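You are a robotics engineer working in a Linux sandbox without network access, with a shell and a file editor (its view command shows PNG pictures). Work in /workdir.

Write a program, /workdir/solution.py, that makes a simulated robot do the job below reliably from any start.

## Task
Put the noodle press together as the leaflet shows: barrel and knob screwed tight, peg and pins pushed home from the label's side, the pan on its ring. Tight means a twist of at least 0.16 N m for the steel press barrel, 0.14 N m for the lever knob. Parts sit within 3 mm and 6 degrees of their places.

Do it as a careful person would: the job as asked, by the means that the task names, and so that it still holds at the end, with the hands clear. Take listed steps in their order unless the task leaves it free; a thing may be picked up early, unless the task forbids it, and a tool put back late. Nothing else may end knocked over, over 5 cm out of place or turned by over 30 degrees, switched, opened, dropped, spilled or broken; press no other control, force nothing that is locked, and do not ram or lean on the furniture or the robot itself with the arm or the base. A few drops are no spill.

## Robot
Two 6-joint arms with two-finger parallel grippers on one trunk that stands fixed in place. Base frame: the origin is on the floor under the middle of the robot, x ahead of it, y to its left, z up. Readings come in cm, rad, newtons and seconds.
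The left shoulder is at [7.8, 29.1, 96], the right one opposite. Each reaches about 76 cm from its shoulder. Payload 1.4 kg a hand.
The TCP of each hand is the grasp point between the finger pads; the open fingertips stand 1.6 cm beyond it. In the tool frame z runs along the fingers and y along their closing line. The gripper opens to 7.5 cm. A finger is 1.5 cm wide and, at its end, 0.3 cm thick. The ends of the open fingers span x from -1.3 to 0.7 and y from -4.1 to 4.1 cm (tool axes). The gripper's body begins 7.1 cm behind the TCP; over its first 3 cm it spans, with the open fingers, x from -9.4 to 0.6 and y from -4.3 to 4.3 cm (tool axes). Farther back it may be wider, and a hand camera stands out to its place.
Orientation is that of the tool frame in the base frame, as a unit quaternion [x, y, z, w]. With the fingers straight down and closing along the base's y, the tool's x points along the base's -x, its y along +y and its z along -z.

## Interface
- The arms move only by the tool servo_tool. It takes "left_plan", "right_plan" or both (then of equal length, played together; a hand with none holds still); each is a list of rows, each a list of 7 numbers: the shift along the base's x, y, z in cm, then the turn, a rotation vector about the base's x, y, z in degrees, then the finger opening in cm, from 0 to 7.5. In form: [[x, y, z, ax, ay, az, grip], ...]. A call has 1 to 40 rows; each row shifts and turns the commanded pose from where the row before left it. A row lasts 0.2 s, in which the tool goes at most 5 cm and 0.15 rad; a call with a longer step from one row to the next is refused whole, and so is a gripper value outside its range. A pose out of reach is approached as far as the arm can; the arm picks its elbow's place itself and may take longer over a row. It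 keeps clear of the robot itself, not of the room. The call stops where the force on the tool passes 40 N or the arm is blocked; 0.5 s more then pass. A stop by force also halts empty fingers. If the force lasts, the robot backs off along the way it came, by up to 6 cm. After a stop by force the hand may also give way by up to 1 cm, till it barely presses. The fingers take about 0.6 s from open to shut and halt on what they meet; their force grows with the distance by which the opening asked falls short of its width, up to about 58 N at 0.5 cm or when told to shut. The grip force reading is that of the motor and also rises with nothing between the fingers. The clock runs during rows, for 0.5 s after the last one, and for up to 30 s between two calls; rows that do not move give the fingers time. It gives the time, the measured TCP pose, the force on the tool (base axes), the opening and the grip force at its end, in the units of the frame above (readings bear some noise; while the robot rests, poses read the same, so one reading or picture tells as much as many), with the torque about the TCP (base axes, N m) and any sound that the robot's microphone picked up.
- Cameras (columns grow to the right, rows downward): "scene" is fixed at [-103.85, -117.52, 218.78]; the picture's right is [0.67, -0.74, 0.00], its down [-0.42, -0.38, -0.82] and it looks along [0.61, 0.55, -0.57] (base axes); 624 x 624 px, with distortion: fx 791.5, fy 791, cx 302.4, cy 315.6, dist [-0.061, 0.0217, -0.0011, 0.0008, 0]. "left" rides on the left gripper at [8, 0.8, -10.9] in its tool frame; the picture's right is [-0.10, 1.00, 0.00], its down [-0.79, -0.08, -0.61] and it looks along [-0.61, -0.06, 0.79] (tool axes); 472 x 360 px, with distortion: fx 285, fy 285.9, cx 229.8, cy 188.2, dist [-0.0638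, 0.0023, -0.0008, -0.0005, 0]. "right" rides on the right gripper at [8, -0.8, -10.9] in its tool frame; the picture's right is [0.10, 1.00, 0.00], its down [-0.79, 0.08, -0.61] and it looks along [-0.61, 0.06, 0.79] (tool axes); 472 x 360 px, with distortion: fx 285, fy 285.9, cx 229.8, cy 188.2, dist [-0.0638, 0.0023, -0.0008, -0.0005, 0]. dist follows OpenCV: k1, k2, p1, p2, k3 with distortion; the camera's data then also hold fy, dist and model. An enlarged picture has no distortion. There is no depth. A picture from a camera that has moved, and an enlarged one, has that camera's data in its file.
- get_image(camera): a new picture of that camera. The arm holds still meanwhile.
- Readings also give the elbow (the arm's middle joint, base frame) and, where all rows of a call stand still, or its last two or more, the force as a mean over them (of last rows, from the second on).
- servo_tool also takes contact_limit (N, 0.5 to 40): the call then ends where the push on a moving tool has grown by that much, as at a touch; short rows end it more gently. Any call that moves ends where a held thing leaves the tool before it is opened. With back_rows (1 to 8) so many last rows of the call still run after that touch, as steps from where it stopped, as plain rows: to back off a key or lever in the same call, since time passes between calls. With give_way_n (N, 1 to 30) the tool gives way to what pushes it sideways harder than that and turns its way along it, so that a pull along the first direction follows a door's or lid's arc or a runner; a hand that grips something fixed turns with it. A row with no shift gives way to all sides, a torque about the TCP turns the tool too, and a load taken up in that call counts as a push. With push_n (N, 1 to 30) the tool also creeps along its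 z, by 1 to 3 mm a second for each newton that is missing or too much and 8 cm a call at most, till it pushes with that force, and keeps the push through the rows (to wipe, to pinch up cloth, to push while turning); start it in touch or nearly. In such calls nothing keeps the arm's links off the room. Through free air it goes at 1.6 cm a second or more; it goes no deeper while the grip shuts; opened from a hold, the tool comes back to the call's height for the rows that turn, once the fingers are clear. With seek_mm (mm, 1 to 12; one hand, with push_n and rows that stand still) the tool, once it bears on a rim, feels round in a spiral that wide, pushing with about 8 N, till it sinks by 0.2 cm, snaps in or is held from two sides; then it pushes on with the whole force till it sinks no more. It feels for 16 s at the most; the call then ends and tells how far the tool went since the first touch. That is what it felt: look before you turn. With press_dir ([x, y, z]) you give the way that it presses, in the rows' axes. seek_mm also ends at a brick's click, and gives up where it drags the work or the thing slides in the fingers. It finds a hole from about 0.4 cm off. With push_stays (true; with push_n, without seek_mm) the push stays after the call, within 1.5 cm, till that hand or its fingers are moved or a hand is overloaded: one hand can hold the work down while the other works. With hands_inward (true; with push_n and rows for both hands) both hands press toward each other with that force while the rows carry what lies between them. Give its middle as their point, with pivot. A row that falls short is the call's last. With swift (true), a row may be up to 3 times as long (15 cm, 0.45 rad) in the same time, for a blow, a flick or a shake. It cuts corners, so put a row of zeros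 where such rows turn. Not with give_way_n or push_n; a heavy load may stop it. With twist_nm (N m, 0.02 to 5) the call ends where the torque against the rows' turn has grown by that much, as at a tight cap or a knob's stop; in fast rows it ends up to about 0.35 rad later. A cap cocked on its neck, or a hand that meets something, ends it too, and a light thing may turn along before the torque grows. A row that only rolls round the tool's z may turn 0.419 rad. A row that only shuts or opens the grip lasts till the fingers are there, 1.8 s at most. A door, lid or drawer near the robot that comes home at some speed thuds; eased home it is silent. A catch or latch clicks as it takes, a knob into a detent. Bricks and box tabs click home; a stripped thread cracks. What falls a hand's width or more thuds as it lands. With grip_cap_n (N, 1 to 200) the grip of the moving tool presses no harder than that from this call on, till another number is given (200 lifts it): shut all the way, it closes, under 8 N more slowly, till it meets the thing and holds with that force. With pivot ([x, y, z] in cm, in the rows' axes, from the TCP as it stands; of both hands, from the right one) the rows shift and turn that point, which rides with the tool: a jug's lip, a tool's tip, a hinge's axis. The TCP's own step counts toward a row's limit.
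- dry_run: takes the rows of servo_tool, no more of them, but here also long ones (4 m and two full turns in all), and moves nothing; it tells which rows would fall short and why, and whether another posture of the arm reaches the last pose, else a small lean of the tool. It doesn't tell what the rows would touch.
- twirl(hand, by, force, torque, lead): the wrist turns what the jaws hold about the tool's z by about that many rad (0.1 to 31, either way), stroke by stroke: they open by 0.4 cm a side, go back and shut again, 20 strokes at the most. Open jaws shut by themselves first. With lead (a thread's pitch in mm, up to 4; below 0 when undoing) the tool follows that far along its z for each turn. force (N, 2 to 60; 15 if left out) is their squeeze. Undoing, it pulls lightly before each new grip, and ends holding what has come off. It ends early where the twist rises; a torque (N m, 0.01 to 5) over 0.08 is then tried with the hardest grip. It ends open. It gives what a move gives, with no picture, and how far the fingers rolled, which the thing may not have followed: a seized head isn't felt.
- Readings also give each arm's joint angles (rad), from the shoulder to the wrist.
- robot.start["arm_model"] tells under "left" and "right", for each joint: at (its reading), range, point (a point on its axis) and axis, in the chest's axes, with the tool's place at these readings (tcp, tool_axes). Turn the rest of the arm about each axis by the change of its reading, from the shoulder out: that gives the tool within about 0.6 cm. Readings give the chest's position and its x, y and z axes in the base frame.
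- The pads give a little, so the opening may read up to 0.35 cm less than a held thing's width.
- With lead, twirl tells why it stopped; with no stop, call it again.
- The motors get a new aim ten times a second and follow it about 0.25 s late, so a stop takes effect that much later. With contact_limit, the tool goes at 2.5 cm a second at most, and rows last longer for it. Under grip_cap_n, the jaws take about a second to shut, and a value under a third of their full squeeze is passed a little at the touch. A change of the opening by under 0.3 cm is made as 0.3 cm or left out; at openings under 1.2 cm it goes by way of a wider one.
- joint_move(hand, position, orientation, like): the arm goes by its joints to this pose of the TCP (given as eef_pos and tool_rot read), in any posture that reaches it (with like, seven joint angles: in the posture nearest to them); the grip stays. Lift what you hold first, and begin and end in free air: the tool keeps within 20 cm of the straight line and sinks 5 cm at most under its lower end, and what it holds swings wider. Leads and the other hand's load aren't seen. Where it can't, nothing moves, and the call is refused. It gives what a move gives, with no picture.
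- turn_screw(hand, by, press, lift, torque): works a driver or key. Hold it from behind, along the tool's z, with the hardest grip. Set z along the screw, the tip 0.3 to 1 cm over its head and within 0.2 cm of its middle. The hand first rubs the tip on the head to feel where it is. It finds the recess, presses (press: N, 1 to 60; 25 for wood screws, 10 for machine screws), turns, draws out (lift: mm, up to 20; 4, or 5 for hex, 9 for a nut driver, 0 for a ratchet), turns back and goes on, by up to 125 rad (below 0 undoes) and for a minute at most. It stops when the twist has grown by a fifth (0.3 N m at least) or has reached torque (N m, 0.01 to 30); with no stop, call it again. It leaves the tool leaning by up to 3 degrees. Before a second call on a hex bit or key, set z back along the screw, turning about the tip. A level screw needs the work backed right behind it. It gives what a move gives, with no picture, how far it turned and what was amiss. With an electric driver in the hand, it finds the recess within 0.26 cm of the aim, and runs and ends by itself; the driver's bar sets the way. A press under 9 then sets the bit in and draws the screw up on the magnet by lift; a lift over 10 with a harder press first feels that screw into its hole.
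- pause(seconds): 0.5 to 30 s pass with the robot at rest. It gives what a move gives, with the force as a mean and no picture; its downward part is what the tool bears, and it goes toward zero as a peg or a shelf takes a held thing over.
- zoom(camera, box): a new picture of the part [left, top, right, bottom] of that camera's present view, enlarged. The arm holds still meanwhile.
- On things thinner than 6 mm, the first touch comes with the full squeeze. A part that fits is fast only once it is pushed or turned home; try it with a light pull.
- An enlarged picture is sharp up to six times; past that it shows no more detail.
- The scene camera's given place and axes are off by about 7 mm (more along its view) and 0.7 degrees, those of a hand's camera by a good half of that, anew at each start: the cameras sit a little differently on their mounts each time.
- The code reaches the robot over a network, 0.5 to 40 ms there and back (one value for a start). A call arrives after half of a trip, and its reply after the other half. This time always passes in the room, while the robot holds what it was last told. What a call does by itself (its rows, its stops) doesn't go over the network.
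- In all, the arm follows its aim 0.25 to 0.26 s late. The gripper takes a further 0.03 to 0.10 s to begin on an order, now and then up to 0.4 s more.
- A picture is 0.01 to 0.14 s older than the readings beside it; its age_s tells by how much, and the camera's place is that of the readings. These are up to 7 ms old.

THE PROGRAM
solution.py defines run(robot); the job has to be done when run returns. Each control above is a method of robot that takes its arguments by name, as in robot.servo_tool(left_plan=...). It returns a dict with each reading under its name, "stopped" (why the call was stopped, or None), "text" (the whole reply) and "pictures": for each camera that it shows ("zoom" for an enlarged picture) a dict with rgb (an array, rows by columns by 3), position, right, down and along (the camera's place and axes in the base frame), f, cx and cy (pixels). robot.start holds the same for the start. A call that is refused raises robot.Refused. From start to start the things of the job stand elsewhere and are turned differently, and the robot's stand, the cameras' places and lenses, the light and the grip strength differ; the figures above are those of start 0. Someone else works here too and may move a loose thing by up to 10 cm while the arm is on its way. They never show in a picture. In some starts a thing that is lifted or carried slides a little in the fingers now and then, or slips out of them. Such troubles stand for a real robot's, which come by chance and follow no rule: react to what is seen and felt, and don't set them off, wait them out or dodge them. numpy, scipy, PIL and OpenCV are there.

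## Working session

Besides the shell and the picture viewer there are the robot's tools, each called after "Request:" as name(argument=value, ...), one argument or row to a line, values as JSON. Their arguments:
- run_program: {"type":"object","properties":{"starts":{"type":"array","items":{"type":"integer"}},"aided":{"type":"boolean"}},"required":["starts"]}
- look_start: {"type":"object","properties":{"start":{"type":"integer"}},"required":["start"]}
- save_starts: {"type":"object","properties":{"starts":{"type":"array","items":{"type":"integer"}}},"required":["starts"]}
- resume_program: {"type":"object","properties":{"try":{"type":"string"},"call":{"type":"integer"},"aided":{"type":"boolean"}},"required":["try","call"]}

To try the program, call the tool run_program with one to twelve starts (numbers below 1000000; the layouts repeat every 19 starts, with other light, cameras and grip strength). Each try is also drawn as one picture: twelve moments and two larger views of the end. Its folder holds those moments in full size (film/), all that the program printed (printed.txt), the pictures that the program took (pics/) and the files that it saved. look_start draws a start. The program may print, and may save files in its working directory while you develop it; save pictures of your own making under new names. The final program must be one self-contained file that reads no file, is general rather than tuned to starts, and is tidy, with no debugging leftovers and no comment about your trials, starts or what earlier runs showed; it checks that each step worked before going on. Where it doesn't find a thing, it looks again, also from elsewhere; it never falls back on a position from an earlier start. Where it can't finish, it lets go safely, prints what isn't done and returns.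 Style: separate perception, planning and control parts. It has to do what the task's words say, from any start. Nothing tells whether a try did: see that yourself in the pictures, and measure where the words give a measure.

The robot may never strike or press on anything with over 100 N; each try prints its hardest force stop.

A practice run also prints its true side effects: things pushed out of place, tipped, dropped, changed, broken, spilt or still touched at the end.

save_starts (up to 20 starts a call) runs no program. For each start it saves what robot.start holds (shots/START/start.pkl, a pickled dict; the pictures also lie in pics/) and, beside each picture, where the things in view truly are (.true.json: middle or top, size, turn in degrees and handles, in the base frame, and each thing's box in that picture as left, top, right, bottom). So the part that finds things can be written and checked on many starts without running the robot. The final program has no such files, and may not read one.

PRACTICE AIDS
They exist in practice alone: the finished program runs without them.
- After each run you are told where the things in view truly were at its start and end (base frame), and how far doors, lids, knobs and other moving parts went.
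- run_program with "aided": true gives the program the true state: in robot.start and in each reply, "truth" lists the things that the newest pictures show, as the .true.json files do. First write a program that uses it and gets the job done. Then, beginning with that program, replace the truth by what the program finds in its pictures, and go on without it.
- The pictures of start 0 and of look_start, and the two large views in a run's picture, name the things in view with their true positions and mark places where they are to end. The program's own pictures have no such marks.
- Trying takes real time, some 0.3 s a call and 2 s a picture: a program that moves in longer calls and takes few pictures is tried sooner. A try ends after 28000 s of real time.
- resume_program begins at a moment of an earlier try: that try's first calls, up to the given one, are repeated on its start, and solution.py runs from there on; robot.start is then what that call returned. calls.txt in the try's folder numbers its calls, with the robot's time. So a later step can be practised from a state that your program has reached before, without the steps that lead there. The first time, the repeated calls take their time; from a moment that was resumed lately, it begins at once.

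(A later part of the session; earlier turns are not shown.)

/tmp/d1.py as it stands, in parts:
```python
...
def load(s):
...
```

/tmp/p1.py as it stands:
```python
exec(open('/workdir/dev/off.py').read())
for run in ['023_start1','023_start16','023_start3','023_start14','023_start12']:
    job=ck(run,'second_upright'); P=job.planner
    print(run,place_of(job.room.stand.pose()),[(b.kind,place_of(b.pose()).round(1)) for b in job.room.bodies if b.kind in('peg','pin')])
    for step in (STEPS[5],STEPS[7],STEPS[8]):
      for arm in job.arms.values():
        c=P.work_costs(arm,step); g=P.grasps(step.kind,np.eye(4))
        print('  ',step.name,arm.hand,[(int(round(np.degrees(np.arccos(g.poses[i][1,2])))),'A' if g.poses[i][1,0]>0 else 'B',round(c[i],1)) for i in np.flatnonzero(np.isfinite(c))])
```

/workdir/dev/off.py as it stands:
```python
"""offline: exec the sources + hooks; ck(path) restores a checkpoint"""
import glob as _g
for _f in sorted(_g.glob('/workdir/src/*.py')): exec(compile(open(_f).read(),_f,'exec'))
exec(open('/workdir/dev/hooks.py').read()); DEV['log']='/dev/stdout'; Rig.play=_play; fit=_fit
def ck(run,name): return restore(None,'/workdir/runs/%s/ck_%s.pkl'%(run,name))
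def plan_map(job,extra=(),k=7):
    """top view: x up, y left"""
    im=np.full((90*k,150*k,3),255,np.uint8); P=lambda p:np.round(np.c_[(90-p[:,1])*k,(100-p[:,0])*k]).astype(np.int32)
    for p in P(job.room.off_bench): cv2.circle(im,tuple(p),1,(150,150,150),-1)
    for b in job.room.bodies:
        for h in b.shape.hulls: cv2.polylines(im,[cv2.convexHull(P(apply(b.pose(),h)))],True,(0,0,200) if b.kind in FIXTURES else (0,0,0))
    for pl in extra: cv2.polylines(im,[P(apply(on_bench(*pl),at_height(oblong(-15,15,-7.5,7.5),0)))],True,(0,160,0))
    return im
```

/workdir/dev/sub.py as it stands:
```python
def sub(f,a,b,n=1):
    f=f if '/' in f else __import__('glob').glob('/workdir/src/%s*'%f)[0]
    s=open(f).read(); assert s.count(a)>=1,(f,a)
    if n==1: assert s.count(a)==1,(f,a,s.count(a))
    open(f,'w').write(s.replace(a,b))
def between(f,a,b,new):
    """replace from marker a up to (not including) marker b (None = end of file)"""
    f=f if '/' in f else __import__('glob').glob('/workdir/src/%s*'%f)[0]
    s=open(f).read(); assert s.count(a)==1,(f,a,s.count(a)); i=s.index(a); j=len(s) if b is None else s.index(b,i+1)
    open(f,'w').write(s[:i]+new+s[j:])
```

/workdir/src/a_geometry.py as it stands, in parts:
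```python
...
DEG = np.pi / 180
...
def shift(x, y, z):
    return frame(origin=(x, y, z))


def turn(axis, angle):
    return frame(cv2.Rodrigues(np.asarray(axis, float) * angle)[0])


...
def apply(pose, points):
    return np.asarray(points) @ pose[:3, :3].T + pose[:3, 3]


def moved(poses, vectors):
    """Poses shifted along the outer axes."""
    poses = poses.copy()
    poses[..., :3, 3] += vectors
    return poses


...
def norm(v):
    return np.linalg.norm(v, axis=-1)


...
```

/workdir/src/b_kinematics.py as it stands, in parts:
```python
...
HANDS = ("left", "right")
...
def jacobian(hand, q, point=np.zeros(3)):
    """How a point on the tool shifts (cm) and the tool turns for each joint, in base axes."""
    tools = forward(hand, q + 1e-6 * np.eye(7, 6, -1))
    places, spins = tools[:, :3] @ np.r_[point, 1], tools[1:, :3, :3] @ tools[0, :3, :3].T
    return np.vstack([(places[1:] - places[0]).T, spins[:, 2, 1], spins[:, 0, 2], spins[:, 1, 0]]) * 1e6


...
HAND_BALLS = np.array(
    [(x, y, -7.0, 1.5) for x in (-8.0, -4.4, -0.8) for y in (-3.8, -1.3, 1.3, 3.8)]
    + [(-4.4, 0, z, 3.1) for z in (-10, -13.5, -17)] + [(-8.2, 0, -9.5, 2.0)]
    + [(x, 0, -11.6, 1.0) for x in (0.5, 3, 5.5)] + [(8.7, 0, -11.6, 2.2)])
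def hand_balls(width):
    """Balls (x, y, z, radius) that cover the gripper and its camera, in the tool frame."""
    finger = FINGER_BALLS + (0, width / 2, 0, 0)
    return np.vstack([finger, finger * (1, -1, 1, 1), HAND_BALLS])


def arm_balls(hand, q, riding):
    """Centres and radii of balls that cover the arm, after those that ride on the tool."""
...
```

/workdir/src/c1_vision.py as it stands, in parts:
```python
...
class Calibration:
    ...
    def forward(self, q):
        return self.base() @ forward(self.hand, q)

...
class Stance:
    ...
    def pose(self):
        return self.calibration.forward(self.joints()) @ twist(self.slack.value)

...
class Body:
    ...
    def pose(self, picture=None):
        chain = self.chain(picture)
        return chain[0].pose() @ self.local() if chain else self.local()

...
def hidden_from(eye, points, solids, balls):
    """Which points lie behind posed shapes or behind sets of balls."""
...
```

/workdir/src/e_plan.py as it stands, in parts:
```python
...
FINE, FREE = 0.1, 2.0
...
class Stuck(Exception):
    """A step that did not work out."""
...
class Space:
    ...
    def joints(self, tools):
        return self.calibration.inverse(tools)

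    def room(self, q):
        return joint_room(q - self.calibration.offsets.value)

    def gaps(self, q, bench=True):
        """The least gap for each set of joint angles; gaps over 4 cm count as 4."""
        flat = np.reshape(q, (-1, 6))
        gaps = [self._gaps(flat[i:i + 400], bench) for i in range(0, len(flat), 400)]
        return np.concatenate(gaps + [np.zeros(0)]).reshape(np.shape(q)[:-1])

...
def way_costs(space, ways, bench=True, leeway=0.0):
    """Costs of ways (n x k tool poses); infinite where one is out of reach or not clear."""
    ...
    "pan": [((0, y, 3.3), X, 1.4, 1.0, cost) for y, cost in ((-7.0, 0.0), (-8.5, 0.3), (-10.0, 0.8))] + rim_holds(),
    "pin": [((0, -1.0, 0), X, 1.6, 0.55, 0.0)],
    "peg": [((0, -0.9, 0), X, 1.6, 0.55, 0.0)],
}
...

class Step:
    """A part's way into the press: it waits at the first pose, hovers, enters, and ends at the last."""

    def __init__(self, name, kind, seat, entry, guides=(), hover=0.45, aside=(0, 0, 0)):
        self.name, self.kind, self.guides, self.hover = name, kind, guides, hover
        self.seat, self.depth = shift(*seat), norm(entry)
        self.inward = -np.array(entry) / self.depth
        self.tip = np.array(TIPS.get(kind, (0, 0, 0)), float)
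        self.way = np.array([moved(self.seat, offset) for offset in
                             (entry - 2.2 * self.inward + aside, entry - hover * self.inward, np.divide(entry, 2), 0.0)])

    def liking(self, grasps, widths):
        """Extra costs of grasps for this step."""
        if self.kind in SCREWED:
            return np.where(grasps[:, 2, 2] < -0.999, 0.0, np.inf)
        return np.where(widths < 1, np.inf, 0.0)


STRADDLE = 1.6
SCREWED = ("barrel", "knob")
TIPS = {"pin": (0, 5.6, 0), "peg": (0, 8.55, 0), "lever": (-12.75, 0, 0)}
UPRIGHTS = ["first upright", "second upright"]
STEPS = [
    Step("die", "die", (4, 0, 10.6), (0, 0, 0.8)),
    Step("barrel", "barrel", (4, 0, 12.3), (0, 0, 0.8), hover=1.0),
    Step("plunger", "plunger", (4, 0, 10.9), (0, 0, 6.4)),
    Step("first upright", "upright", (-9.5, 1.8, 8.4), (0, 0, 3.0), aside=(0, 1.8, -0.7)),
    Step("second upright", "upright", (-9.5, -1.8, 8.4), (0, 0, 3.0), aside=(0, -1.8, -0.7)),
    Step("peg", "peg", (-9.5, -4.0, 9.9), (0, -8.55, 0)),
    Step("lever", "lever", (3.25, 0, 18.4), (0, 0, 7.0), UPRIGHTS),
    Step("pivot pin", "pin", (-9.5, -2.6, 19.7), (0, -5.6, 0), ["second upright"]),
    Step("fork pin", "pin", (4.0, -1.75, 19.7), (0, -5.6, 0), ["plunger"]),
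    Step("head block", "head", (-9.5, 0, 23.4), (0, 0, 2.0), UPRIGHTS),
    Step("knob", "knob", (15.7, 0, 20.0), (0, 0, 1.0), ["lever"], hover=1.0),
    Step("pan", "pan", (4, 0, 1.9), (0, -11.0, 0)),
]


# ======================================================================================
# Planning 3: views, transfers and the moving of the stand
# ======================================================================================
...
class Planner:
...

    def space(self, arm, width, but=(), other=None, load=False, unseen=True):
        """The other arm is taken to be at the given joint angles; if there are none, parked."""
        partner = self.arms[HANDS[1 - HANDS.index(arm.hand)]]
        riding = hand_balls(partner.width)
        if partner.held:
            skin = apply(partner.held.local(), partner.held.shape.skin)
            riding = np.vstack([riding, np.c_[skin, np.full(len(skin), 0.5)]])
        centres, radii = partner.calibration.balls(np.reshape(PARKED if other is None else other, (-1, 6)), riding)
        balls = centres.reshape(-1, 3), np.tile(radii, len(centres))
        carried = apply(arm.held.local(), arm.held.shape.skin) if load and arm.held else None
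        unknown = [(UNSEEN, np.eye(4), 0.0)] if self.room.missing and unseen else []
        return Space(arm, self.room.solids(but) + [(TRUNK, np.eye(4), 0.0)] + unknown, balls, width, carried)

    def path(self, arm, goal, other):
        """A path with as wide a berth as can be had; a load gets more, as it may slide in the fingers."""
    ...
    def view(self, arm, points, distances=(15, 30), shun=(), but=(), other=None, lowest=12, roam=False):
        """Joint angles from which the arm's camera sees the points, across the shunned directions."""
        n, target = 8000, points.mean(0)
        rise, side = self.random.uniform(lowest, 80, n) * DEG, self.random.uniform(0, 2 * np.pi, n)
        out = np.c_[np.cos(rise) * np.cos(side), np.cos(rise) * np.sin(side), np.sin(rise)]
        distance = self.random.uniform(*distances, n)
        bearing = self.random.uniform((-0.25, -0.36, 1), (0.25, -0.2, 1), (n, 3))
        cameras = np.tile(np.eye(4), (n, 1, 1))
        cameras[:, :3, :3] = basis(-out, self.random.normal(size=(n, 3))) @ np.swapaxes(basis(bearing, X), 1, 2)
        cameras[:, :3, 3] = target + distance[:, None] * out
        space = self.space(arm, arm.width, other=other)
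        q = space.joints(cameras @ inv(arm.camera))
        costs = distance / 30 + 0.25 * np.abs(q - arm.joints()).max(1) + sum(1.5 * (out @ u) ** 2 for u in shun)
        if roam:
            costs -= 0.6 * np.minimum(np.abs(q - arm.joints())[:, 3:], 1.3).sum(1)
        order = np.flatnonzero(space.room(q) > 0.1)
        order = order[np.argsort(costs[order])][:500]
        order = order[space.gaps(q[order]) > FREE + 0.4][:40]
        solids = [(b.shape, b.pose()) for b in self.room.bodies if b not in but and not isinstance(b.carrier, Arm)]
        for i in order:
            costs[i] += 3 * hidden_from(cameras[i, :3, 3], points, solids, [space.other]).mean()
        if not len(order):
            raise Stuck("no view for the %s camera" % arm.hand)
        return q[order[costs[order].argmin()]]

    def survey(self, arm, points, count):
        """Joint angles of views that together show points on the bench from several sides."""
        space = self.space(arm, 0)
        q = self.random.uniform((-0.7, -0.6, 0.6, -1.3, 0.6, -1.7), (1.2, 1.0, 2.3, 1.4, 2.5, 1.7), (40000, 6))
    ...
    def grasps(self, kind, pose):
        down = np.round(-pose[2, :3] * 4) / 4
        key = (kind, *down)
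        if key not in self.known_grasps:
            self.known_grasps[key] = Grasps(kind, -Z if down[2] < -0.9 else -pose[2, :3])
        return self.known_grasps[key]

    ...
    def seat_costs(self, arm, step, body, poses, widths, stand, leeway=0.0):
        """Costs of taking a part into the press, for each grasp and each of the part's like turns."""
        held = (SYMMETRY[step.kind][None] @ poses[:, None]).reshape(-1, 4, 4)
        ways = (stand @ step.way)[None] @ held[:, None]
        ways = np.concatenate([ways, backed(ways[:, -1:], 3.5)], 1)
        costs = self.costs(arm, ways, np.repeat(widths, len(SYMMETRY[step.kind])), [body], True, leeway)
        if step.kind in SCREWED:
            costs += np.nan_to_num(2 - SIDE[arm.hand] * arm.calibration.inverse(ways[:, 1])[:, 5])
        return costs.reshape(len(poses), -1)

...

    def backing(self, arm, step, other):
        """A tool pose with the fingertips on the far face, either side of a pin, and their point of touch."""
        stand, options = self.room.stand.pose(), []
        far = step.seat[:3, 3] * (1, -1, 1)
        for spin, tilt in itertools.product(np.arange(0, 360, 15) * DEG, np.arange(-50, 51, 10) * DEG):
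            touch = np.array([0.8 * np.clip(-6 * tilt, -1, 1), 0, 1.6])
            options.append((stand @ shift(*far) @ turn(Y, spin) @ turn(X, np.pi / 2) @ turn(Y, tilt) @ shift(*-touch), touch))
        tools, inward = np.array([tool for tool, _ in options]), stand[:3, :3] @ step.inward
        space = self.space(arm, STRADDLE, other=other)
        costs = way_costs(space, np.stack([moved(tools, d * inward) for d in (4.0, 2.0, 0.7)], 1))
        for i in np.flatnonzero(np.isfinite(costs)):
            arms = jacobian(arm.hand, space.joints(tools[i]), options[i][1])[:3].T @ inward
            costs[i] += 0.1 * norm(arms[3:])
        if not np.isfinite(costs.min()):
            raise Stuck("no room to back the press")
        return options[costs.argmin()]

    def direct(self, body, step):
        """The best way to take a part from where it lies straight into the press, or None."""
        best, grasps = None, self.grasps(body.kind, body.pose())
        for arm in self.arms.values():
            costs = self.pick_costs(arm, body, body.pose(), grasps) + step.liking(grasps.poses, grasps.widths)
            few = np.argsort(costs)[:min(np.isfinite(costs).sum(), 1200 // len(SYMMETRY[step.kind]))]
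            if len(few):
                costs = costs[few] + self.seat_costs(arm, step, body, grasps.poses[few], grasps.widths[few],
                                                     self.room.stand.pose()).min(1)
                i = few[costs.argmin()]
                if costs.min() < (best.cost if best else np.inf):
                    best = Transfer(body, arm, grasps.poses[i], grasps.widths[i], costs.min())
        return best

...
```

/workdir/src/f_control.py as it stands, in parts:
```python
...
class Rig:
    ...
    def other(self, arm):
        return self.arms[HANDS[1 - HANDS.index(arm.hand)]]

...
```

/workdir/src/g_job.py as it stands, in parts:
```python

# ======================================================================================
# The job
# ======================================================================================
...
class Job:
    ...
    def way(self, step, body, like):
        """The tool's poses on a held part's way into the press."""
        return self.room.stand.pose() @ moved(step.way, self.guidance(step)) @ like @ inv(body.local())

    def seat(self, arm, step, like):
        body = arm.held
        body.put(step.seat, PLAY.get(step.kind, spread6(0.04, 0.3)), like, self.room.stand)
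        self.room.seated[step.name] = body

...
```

```bash
cd /workdir && grep -n -B6 -A8 "blocked" runs/023_start14/log.txt | cut -c1-200 | head -50; cat > /tmp/p2.py <<'E'
exec(open('/workdir/dev/off.py').read())
def loadm(run):
    out=[]
    with open(f'/workdir/runs/{run}/moves.pkl','rb') as f:
        while True:
            try: out.append(pickle.load(f))
            except EOFError: return out
import os
for run in sorted(os.listdir('/workdir/runs')):
    if run<'022' or not os.path.exists(f'/workdir/runs/{run}/moves.pkl'): continue
    M=loadm(run); st={}; res=[]
    for m in M:
        st[m['hand']]=m
        if len(st)==2:
            (a,ra),(b,rb)=[arm_balls(h,st[h]['read'],hand_balls(st[h]['width'])) for h in HANDS]
            D=norm(a[:,None]-b)-ra[:,None]-rb; i,j=np.unravel_index(D.argmin(),D.shape); res.append((round(D.min(),1),m['call'],int(i),int(j)))
    print(run,sorted(res)[:5])
print(len(hand_balls(2)),len(HAND_BALLS))
E
python3 /tmp/p2.py | sed 's/np.float64//g'
```

```text
203-[481] pin at [ 0.   -8.98  0.03]
204-[481] CHECKPOINT peg loose real 1050 s
205-[489] drive 0 at [-2.52 -5.96 -1.42] [-9.61  2.02  8.85] F [ -3.16 -14.69   0.41] back [-1.29  2.1  -0.26] F [11.3  12.62  4.56]
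206-[490] drive 5 at [-2.55 -5.79 -1.48] [-8.9   1.22  9.58] F [  5.27 -17.92   0.62] back [-1.19  1.92 -0.19] F [ 9.27 16.69  4.3 ]
207-[491] drive 10 at [-2.47 -5.62 -1.47] [-8.79  1.21  9.19] F [  0.89 -22.57   2.32] back [-1.11  1.74 -0.13] F [13.44 22.98  4.9 ]
208-[492] drive 15 at [-2.48 -5.41 -1.47] [-8.47  1.22  8.95] F [  0.29 -26.61   2.56] back [-0.99  1.57 -0.07] F [ 7.62 24.36  4.86]
209:[493] !! [] stopped in row 3 (left hand): the arm was blocked; the commanded pose is now the measured one
210:[493] TROUBLE stopped in row 3 (left hand): the arm was blocked; the commanded pose is now the measured one
211-[494] search ['peg'] 3
212-[511] found [('pin', array([45.02, -7.43, -1.21]), np.float64(1.0)), ('barrel', array([30.79, 27.63,  2.66]), np.float64(1.0))]
213-[511] search ['peg'] 4
214-[529] found [('barrel', array([30.79, 27.63,  2.66]), np.float64(1.0)), ('peg', array([25.93, 16.87, -1.3 ]), np.float64(1.0))]
215-[529] TROUBLE no way to take the peg
216-[530] TROUBLE no way to take the peg
217-[531] TROUBLE no way to take the peg
218-[532] TROUBLE no way to take the peg
022_start0 [((7.5), 49, 75, 63), ((12.4), 43, 74, 63), ((13.0), 171, 72, 63), ((15.2), 119, 76, 63), ((15.2), 145, 63, 63)]
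022_start1 [((12.5), 43, 75, 63), ((12.5), 49, 75, 63), ((20.3), 95, 72, 66), ((21.2), 39, 72, 65), ((23.2), 89, 72, 65)]
022_start12 [((9.5), 43, 75, 63), ((13.8), 49, 74, 63), ((21.4), 39, 72, 65), ((27.4), 41, 72, 66), ((28.7), 47, 72, 66)]
022_start14 [((3.2), 231, 40, 3), ((3.3), 246, 14, 2), ((3.4), 243, 11, 2), ((3.6), 230, 40, 3), ((3.7), 227, 40, 3)]
022_start16 [((3.3), 276, 65, 47), ((3.3), 311, 65, 47), ((3.4), 274, 65, 47), ((3.4), 275, 65, 47), ((3.4), 309, 65, 47)]
022_start17 [((16.4), 43, 75, 63), ((19.1), 49, 74, 63), ((21.6), 58, 65, 73), ((26.5), 47, 72, 65), ((29.5), 54, 66, 72)]
022_start3 [((11.0), 43, 74, 63), ((11.0), 49, 75, 63), ((20.0), 39, 72, 65), ((30.7), 29, 72, 65), ((32.0), 35, 72, 63)]
022_start9 [((9.4), 43, 75, 63), ((9.5), 49, 75, 63), ((18.4), 39, 72, 65), ((30.7), 29, 72, 65), ((32.1), 35, 72, 63)]
023_start1 [((2.8), 126, 40, 2), ((2.9), 122, 40, 2), ((2.9), 123, 40, 2), ((2.9), 124, 40, 2), ((3.0), 125, 40, 2)]
023_start12 [((2.8), 398, 63, 63), ((2.9), 251, 31, 22), ((3.0), 397, 63, 63), ((3.0), 398, 63, 63), ((3.1), 397, 63, 63)]
023_start14 [((1.9), 338, 31, 2), ((2.3), 336, 31, 2), ((2.4), 334, 31, 2), ((2.4), 335, 31, 2), ((2.4), 337, 31, 2)]
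023_start16 [((3.1), 246, 40, 55), ((4.4), 195, 63, 44), ((4.5), 199, 21, 31), ((4.5), 200, 21, 31), ((4.6), 201, 21, 31)]
023_start3 [((4.1), 187, 24, 3), ((4.3), 182, 24, 3), ((4.3), 183, 24, 3), ((4.3), 184, 24, 6), ((4.4), 185, 24, 6)]
023_start9 [((3.3), 153, 28, 2), ((3.5), 150, 28, 2), ((3.5), 152, 28, 2), ((3.6), 151, 28, 2), ((3.7), 149, 28, 2)]
024_start12 [((1.1), 426, 63, 63), ((1.1), 427, 63, 63), ((1.1), 427, 63, 63), ((1.2), 420, 63, 63), ((1.2), 420, 63, 63)]
64 20
```

```bash
cd /workdir && grep -h -B2 -A1 "other arm" runs/02*/log.txt runs/02*/printed.txt | cut -c1-260 | head -20; sed -n 175,203p runs/023_start14/log.txt | cut -c1-200
```

```text
[397] drive 15 at [-1.41 -2.85 -1.06] [-5.22  1.33  3.38] F [  3.65 -21.18   0.84] back [-0.54  0.51  0.31] F [-10.02  13.37  -3.55]
[398] drive 20 at [-1.33 -2.64 -1.03] [-5.03  1.35  3.07] F [  2.69 -25.9    1.41] back [ 0.18  0.27 -1.04] F [-4.29 17.72  0.52]
[399] !! ['left hand out of reach, approached as far as the arm can: row 1 (row 1: the arm would meet the other arm; short by 0.5 cm and 0.017 rad)'] stopped in row 2 (left hand): the arm was blocked; the commanded pose is now the measured one
[399] TROUBLE stopped in row 2 (left hand): the arm was blocked; the commanded pose is now the measured one
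[423] line up peg 0.92
[427] hold peg 0.74 0.58 [-0.15  0.05  0.13 -0.   -0.05  0.01] down [-0.    0.5   0.87]
[427] measure [(0.61, 272), (0.74, 123)] stand [0.02 0.   0.02 0.   0.   0.  ] part [-0.01  0.    0.01 -0.   -0.   -0.  ] slack [ 0.01  0.04  0.02 -0.    0.   -0.  ] guides [0. 0. 0.]
[438] measure [(0.61, 271), (0.76, 122)] stand [-0.   -0.02  0.01  0.    0.    0.  ] part [ 0.01 -0.03  0.    0.    0.   -0.  ] slack [ 0.01  0.02  0.02 -0.    0.   -0.  ] guides [0. 0. 0.]
[438] miss [ 0.   -0.01 -0.12] [ 0.07  0.45 -0.75]
[447] measure [(0.62, 271), (0.75, 121)] stand [-0.01 -0.    0.01  0.    0.   -0.  ] part [-0.01 -0.01 -0.03  0.    0.   -0.  ] slack [ 0.01  0.02  0.01 -0.    0.   -0.  ] guides [0. 0. 0.]
[447] miss [-0.02 -0.02 -0.08] [ 0.16  0.58 -0.68]
[448] push 0.0 at [-0.29 -8.28 -0.07] [-1.09 -0.72  1.35] F [-3.65 -3.25 -0.9 ]
[449] push 0.0 at [-0.27 -8.22 -0.11] [-1.81 -0.77  2.1 ] F [-4.31 -3.67 -0.2 ]
[449] inserted peg short by 8.22
[457] measure [(0.61, 271), (0.76, 122)] stand [-0.    0.    0.02  0.    0.   -0.  ] part [-0.    0.02  0.03 -0.    0.    0.  ] slack [ 0.01  0.03  0.02 -0.    0.   -0.  ] guides [0. 0. 0.]
[457] miss [ 0.01 -0.06  0.  ] [-0.21 -0.16 -0.01]
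[458] push 0.0 at [-0.34 -8.25 -0.14] [-1.21  0.25  0.72] F [-3.02 -3.56 -1.  ]
[459] push 0.0 at [-0.28 -8.23 -0.12] [-2.19  0.28  1.72] F [-4.98 -3.14 -1.7 ]
[459] inserted peg short by 8.23
[464] measure [(0.61, 271), (0.75, 121)] stand [ 0.   -0.    0.02  0.    0.    0.  ] part [-0.02 -0.01 -0.02  0.   -0.   -0.  ] slack [ 0.01  0.03  0.02 -0.    0.   -0.  ] guides [0. 0. 0.]
[464] miss [ 0.03 -0.04  0.03] [0.11 0.03 0.17]
[465] push 0.0 at [-0.27 -8.24 -0.12] [-1.13  0.19  0.3 ] F [-3.78 -3.31 -1.7 ]
[466] push 0.0 at [-0.28 -8.17 -0.14] [-1.84  0.18  0.68] F [-3.89 -2.33 -1.4 ]
[466] inserted peg short by 8.17
[473] measure [(0.61, 271), (0.75, 121)] stand [-0.    0.    0.01  0.    0.   -0.  ] part [ 0.05 -0.02  0.02  0.    0.   -0.  ] slack [ 0.01  0.03  0.01 -0.    0.   -0.  ] guides [0. 0. 0.]
[473] miss [-0.   -0.14 -0.01] [-0.03 -0.27 -0.15]
[474] push 0.0 at [-0.39 -8.35  0.04] [-0.78  0.58  1.22] F [-2.94 -4.31 -0.5 ]
[475] push 0.0 at [-0.4  -8.37  0.07] [-1.94  1.03  1.99] F [-3.92 -4.11 -0.1 ]
[475] inserted peg short by 8.37
[479] measure [(0.62, 271), (0.76, 122)] stand [ 0.   -0.01  0.02  0.    0.    0.  ] part [-0.02  0.03  0.01 -0.    0.    0.  ] slack [ 0.01  0.03  0.02 -0.    0.   -0.  ] guides [0. 0. 0.]
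[479] miss [-0.02 -0.01  0.01] [ 0.16 -0.29  0.18]
[481] measure [(0.62, 271), (0.76, 122)] stand [-0.    0.    0.02  0.    0.   -0.  ] part [ 0.01  0.01 -0.01 -0.    0.    0.  ] slack [ 0.01  0.03  0.01 -0.    0.   -0.  ] guides [0. 0. 0.]
[481] pin at [ 0.   -8.98  0.03]
```

```bash
cd /workdir && grep -n "TROUBLE\|search\|found\|CHECKPOINT\|SLID" runs/023_start14/log.txt | cut -c1-170 | head -20; grep -n -B7 -A3 "barrel is not" runs/023_start9/log.txt | cut -c1-150 | head -40
```

```text
3:[65] CHECKPOINT cal real 169 s
55:[185] CHECKPOINT stand real 371 s
62:[197] TROUBLE the stand is not where it was
63:[198] search ['stand'] 3
64:[207] found [('pin', array([45.02, -7.43, -1.21]), np.float64(1.0)), ('barrel', array([30.9 , 46.39,  0.01]), np.float64(1.0))]
75:[226] CHECKPOINT die real 442 s
105:[292] CHECKPOINT barrel real 692 s
131:[341] CHECKPOINT plunger real 792 s
150:[373] CHECKPOINT first upright real 877 s
166:[401] CHECKPOINT second upright real 934 s
204:[481] CHECKPOINT peg loose real 1050 s
210:[493] TROUBLE stopped in row 3 (left hand): the arm was blocked; the commanded pose is now the measured one
211:[494] search ['peg'] 3
212:[511] found [('pin', array([45.02, -7.43, -1.21]), np.float64(1.0)), ('barrel', array([30.79, 27.63,  2.66]), np.float64(1.0))]
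213:[511] search ['peg'] 4
214:[529] found [('barrel', array([30.79, 27.63,  2.66]), np.float64(1.0)), ('peg', array([25.93, 16.87, -1.3 ]), np.float64(1.0))]
215:[529] TROUBLE no way to take the peg
216:[530] TROUBLE no way to take the peg
217:[531] TROUBLE no way to take the peg
218:[532] TROUBLE no way to take the peg
12-[85] grip stand left 3.58 [-0.11  0.03 -0.06 -0.    0.01  0.  ]
13-[87] drag lag [-0.54 -0.18  0.02  0.01  0.03 -0.03] 3.71 0.72 [ 0.37 -0.14  0.1  -0.    0.    0.09]
14-[89] drag lag [-0.59  0.44  0.16  0.03  0.02 -0.02] 3.81 0.72 [ 0.11  0.07  0.11 -0.01  0.01  0.06]
15-[91] drag lag [-0.3   0.29 -0.    0.01  0.01 -0.01] 3.81 0.72 [-0.05  0.13  0.06 -0.    0.01  0.01]
16-[95] refind stand 0.67 337 [ 0.1   0.07 -0.01]
17-[95] route [51.06 27.49 -2.1 ] 12 []
18-[98] refind stand 0.8 302 [ 0.04  0.08 -0.  ]
19:[98] TROUBLE the barrel is not where it was
20-[99] search ['barrel'] 3
21-[114] found [('pin', array([33.85, -3.45, -2.92]), np.float64(1.0)), ('barrel', array([67.77, 55.18, -0.  ]), np.float64(1.0))]
22-[114] route [51.09 27.57 -2.1 ] 13 []
--
40-[151] push 7.9 at [-0.03 -0.03 -0.05] [ 0.01  0.13 -0.01] F [-0.4  -2.68 13.6 ]
41-[151] inserted die short by -0.05
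42-[156] measure [(0.71, 601), (0.66, 393)] stand [-0.17 -0.07  0.03 -0.    0.01  0.  ] part [-0.01  0.06  0.01  0.01 -0.    0.  ] slack [ 0.09  0.01 
43-[156] CHECKPOINT die real 314 s
44-[156] relay barrel left [54. 47.  0.] 4.97
45-[158] refind barrel 0.41 198 [0.31 0.2  0.01]
46-[158] refind barrel 0.25 196 [ 0.79 -0.28  0.34]
47:[158] TROUBLE the barrel is not where it was
48-[159] search ['barrel'] 3
49-[176] found [('pin', array([33.85, -3.45, -2.92]), np.float64(1.0)), ('barrel', array([67.49, 54.93,  0.03]), np.float64(1.0))]
50-[176] relay barrel left [54.  48.5  0. ] 4.39
```

```bash
cd /workdir && cat > /tmp/ed1.py <<'E'
exec(open('/workdir/dev/sub.py').read())
sub('e_plan','''    "pin": [((0, -1.0, 0), X, 1.6, 0.55, 0.0)],
    "peg": [((0, -0.9, 0), X, 1.6, 0.55, 0.0)],''','''    "pin": [((0, y, 0), X, 1.6, 0.55, cost) for y, cost in ((-1.1, 0.0), (-1.6, 0.2))],
    "peg": [((0, y, 0), X, 1.6, 0.55, cost) for y, cost in ((-1.0, 0.0), (-1.55, 0.2))],''')
between('e_plan','class Step:','# ======================================================================================\n# Planning 3','''class Step:
    """A part's way into the press: it waits at the first pose, hovers, enters, and ends at the last.

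    The guides are the parts that it enters; an opener is a stage of the way that comes before."""

    def __init__(self, name, kind, seat, entry, guides=(), hover=0.45, aside=(0, 0, 0), tip=(0, 0, 0), opener=None):
        self.name, self.kind, self.guides, self.tip = name, kind, guides, np.array(tip, float)
        self.seat, self.depth = shift(*seat), norm(entry)
        self.inward = -np.array(entry) / self.depth
        self.way = np.array([moved(self.seat, offset) for offset in
                             (entry - 2.2 * self.inward + aside, entry - hover * self.inward, np.divide(entry, 2), 0.0)])
        self.stages = [opener, self] if opener else [self]
        self.route = np.concatenate([opener.way[:3], self.way[1:]]) if opener else self.way

    def liking(self, grasps, widths):
        """Extra costs of grasps for this step."""
        if self.kind in SCREWED:
            return np.where(grasps[:, 2, 2] < -0.999, 0.0, np.inf)
        return np.where(widths < 1, np.inf, 0.0) + (self.kind in DRIVEN) * 1.5 * (1 - grasps[:, 1, 2])


SCREWED, DRIVEN = ("barrel", "knob"), ("peg", "pin")
UPRIGHTS = ["first upright", "second upright"]
STEPS = [
    Step("die", "die", (4, 0, 10.6), (0, 0, 0.8)),
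    Step("barrel", "barrel", (4, 0, 12.3), (0, 0, 0.8), hover=1.0),
    Step("plunger", "plunger", (4, 0, 10.9), (0, 0, 6.4)),
    Step("first upright", "upright", (-9.5, 1.8, 8.4), (0, 0, 3.0), aside=(0, 1.8, -0.7)),
    Step("second upright", "upright", (-9.5, -1.8, 8.4), (0, 0, 3.0), aside=(0, -1.8, -0.7)),
    Step("peg", "peg", (-9.5, -4.0, 9.9), (0, -8.55, 0), tip=(0, 8.55, 0)),
    Step("lever", "lever", (3.25, 0, 18.4), (0, 0, 2.6), ["plunger"], tip=(0.75, 0, 0),
         opener=Step("lever's end", "lever", (3.25, 0, 22.0), (0, 0, 3.4), UPRIGHTS, tip=(-12.4, 0, 0))),
    Step("pivot pin", "pin", (-9.5, -2.6, 19.7), (0, -5.6, 0), ["second upright"], tip=(0, 5.6, 0)),
    Step("fork pin", "pin", (4.0, -1.75, 19.7), (0, -5.6, 0), ["plunger"], tip=(0, 5.6, 0)),
    Step("head block", "head", (-9.5, 0, 23.4), (0, 0, 2.0), UPRIGHTS),
    Step("knob", "knob", (15.7, 0, 20.0), (0, 0, 1.0), ["lever"], hover=1.0),
    Step("pan", "pan", (4, 0, 1.4), (0, 0, 0.3), aside=(0, -11.0, -1.7)),
]

# Where the other hand backs the press against a peg or pin: the face's y, the fingers' opening
# and the turns of their closing line about the pin, from level, in degrees.
BACKINGS = {"peg": (4.0, 2.4, np.arange(0, 360, 15)), "pivot pin": (2.6, 2.4, np.arange(0, 360, 15)),
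            "fork pin": (0.9, 4.6, (75, 90, 105, 255, 270, 285))}


''')
sub('e_plan','from level, in degrees','from upright, in degrees')
sub('e_plan','ways = (stand @ step.way)[None] @ held[:, None]','ways = (stand @ step.route)[None] @ held[:, None]')
sub('e_plan','''        order = order[np.argsort(costs[order])][:500]
        order = order[space.gaps(q[order]) > FREE + 0.4][:40]
        solids = [(b.shape, b.pose()) for b in self.room.bodies if b not in but and not isinstance(b.carrier, Arm)]
        for i in order:
            costs[i] += 3 * hidden_from(cameras[i, :3, 3], points, solids, [space.other]).mean()
        if not len(order):
            raise Stuck("no view for the %s camera" % arm.hand)
        return q[order[costs[order].argmin()]]
''','''        solids = [(b.shape, b.pose()) for b in self.room.bodies if b not in but and not isinstance(b.carrier, Arm)]
        costs[order] += 3 * np.mean([hidden_from(point, cameras[order, :3, 3], solids, [space.other])
                                     for point in points[::len(points) // 8 + 1]], 0)
        order = order[np.argsort(costs[order])]
        for batch in np.array_split(order, len(order) // 100 + 1):
            free = batch[space.gaps(q[batch]) > FREE + 0.4]
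            if len(free):
                return q[free[0]]
        raise Stuck("no view for the %s camera" % arm.hand)
''')
between('e_plan','    def backing(self','    def direct(self','''    def backing(self, arm, step, other):
        """A tool pose with the fingertips on the far face, either side of a pin, and their point of touch."""
        stand, options = self.room.stand.pose(), []
        face, width, spins = BACKINGS[step.name]
        far = shift(step.seat[0, 3], face, step.seat[2, 3])
        for spin, tilt in itertools.product(np.array(spins) * DEG, np.arange(-50, 51, 10) * DEG):
            touch = np.array([0.8 * np.clip(-6 * tilt, -1, 1), 0, 1.6])
            options.append((stand @ far @ turn(Y, spin) @ turn(X, np.pi / 2) @ turn(Y, tilt) @ shift(*-touch), touch))
        tools, inward = np.array([tool for tool, _ in options]), stand[:3, :3] @ step.inward
        space = self.space(arm, width, other=other)
        costs = way_costs(space, np.stack([moved(tools, d * inward) for d in (4.0, 2.0, 0.7)], 1))
        pusher = apply(self.partner(arm).calibration.forward(other[-1]), HAND_BALLS[:, :3])
        for i in np.flatnonzero(np.isfinite(costs)):
            levers = jacobian(arm.hand, space.joints(tools[i]), options[i][1])[:3].T @ inward
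            costs[i] += 0.1 * norm(levers[3:]) + 10 / (norm(apply(tools[i], HAND_BALLS[:, :3])[:, None] - pusher).min() - 3)
        if not np.isfinite(costs.min()):
            raise Stuck("no room to back the press")
        return options[costs.argmin()]

''')
sub('e_plan','''    def space(self, arm, width, but=(), other=None, load=False, unseen=True):
        """The other arm is taken to be at the given joint angles; if there are none, parked."""
        partner = self.arms[HANDS[1 - HANDS.index(arm.hand)]]
''','''    def partner(self, arm):
        return self.arms[HANDS[1 - HANDS.index(arm.hand)]]

    def space(self, arm, width, but=(), other=None, load=False, unseen=True):
        """The other arm is taken to be at the given joint angles; if there are none, parked."""
        partner = self.partner(arm)
''')
E
python3 /tmp/ed1.py && python3 /tmp/p1.py 2>&1 | sed 's/np.float64//g' | grep -v right | cut -c1-230
```

```text
023_start1 [42.14 23.37 -2.72] [('peg', array([45.3, -1.3,  0.1])), ('pin', array([ 48.1, -19.2,  -2.1])), ('pin', array([ 54., -12.,  -2.]))]
   peg left [(90, 'A', (3.2)), (80, 'A', (2.5)), (70, 'A', (2.4)), (60, 'A', (2.1)), (50, 'A', (1.9)), (40, 'A', (1.7)), (40, 'B', (1.9)), (30, 'A', (1.8)), (30, 'B', (2.8))]
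   pivot pin left [(90, 'A', (2.9)), (30, 'A', (2.1)), (90, 'A', (2.8)), (80, 'A', (2.5)), (70, 'A', (2.3)), (60, 'A', (2.1)), (50, 'A', (1.8)), (40, 'A', (1.7)), (40, 'B', (1.7)), (30, 'A', (1.8)), (30, 'B', (1.9))]
   fork pin left [(30, 'A', (2.1)), (80, 'A', (3.4)), (70, 'A', (2.7)), (60, 'A', (2.3)), (60, 'B', (2.2)), (50, 'A', (1.9)), (50, 'B', (1.9)), (40, 'A', (1.7)), (40, 'B', (1.7)), (30, 'A', (1.8)), (30, 'B', (1.8))]
023_start16 [41.76 23.37 -2.71] [('peg', array([29. , -5. , -3.1])), ('pin', array([ 42.8, -16.5,   0.2])), ('pin', array([33.3, 58.7,  1.6]))]
   peg left [(20, 'A', (3.3)), (90, 'A', (3.4)), (80, 'A', (2.5)), (70, 'A', (2.4)), (60, 'A', (2.1)), (50, 'A', (1.9)), (40, 'A', (1.7)), (40, 'B', (2.0)), (30, 'A', (1.8)), (30, 'B', (3.0)), (20, 'A', (2.9))]
   pivot pin left [(90, 'A', (2.9)), (30, 'A', (2.0)), (20, 'A', (3.2)), (20, 'B', (3.2)), (90, 'A', (2.8)), (80, 'A', (2.5)), (70, 'A', (2.3)), (60, 'A', (2.1)), (50, 'A', (1.8)), (40, 'A', (1.7)), (40, 'B', (1.7)), (30, 'A', (1.
   fork pin left [(30, 'A', (2.0)), (20, 'A', (3.2)), (80, 'A', (3.4)), (70, 'A', (2.7)), (60, 'A', (2.3)), (60, 'B', (2.2)), (50, 'A', (1.9)), (50, 'B', (1.9)), (40, 'A', (1.7)), (40, 'B', (1.7)), (30, 'A', (1.7)), (30, 'B', (1.8
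023_start3 [42.24 24.51 -2.82] [('peg', array([47.9, -9.7,  0.3])), ('pin', array([ 30.9, -10.5,  -1.7])), ('pin', array([37.3,  0.2, -1.6]))]
   peg left [(90, 'A', (2.8)), (90, 'A', (2.6)), (80, 'A', (2.4)), (70, 'A', (2.3)), (60, 'A', (2.1)), (50, 'A', (1.9)), (40, 'A', (1.8)), (40, 'B', (2.5)), (30, 'A', (2.3))]
   pivot pin left [(90, 'A', (2.6)), (30, 'A', (2.5)), (90, 'A', (2.6)), (80, 'A', (2.3)), (70, 'A', (2.3)), (60, 'A', (2.1)), (50, 'A', (1.8)), (40, 'A', (1.8)), (40, 'B', (2.0)), (30, 'A', (2.2))]
   fork pin left [(90, 'A', (3.0)), (30, 'A', (2.1)), (100, 'A', (4.3)), (90, 'A', (2.9)), (80, 'A', (2.5)), (70, 'A', (2.3)), (60, 'A', (2.1)), (60, 'B', (2.2)), (50, 'A', (1.8)), (50, 'B', (2.0)), (40, 'A', (1.8)), (40, 'B', (2.
023_start14 [34.59 28.87 -2.84] [('peg', array([23.9, 11.6,  3.1])), ('pin', array([ 47.4, -16.1,   0.8])), ('pin', array([45. , -7.4, -1.2]))]
   peg left [(90, 'A', (2.9)), (90, 'A', (2.7)), (80, 'A', (2.4)), (70, 'A', (2.3)), (60, 'A', (2.1)), (50, 'A', (1.9)), (40, 'A', (1.8)), (40, 'B', (2.2)), (30, 'A', (2.2))]
   pivot pin left [(90, 'A', (2.7)), (30, 'A', (2.5)), (90, 'A', (2.6)), (80, 'A', (2.4)), (70, 'A', (2.3)), (60, 'A', (2.1)), (50, 'A', (1.8)), (40, 'A', (1.8)), (40, 'B', (1.8)), (30, 'A', (2.2)), (30, 'B', (2.5))]
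   fork pin left [(90, 'A', (3.4)), (30, 'A', (2.1)), (90, 'A', (3.2)), (80, 'A', (2.6)), (70, 'A', (2.4)), (60, 'A', (2.1)), (60, 'B', (2.2)), (50, 'A', (1.8)), (50, 'B', (1.9)), (40, 'A', (1.7)), (40, 'B', (1.9)), (30, 'A', (1.8
023_start12 [41.5  23.85 -2.8 ] [('peg', array([28.5, 69.9, -3.1])), ('pin', array([25. , -4.3, -2.1])), ('pin', array([ 42.8, -25.6,  -0.7]))]
   peg left [(90, 'A', (2.8)), (90, 'A', (2.6)), (80, 'A', (2.4)), (70, 'A', (2.3)), (60, 'A', (2.1)), (50, 'A', (1.9)), (40, 'A', (1.8)), (40, 'B', (2.4)), (30, 'A', (2.0))]
   pivot pin left [(90, 'A', (2.7)), (30, 'A', (2.3)), (90, 'A', (2.6)), (80, 'A', (2.3)), (70, 'A', (2.3)), (60, 'A', (2.1)), (50, 'A', (1.8)), (40, 'A', (1.7)), (40, 'B', (1.9)), (30, 'A', (2.0)), (30, 'B', (3.3))]
   fork pin left [(90, 'A', (3.2)), (30, 'A', (2.0)), (20, 'A', (3.0)), (90, 'A', (3.0)), (80, 'A', (2.6)), (70, 'A', (2.4)), (60, 'A', (2.1)), (60, 'B', (2.2)), (50, 'A', (1.8)), (50, 'B', (1.9)), (40, 'A', (1.7)), (40, 'B', (1.9
```

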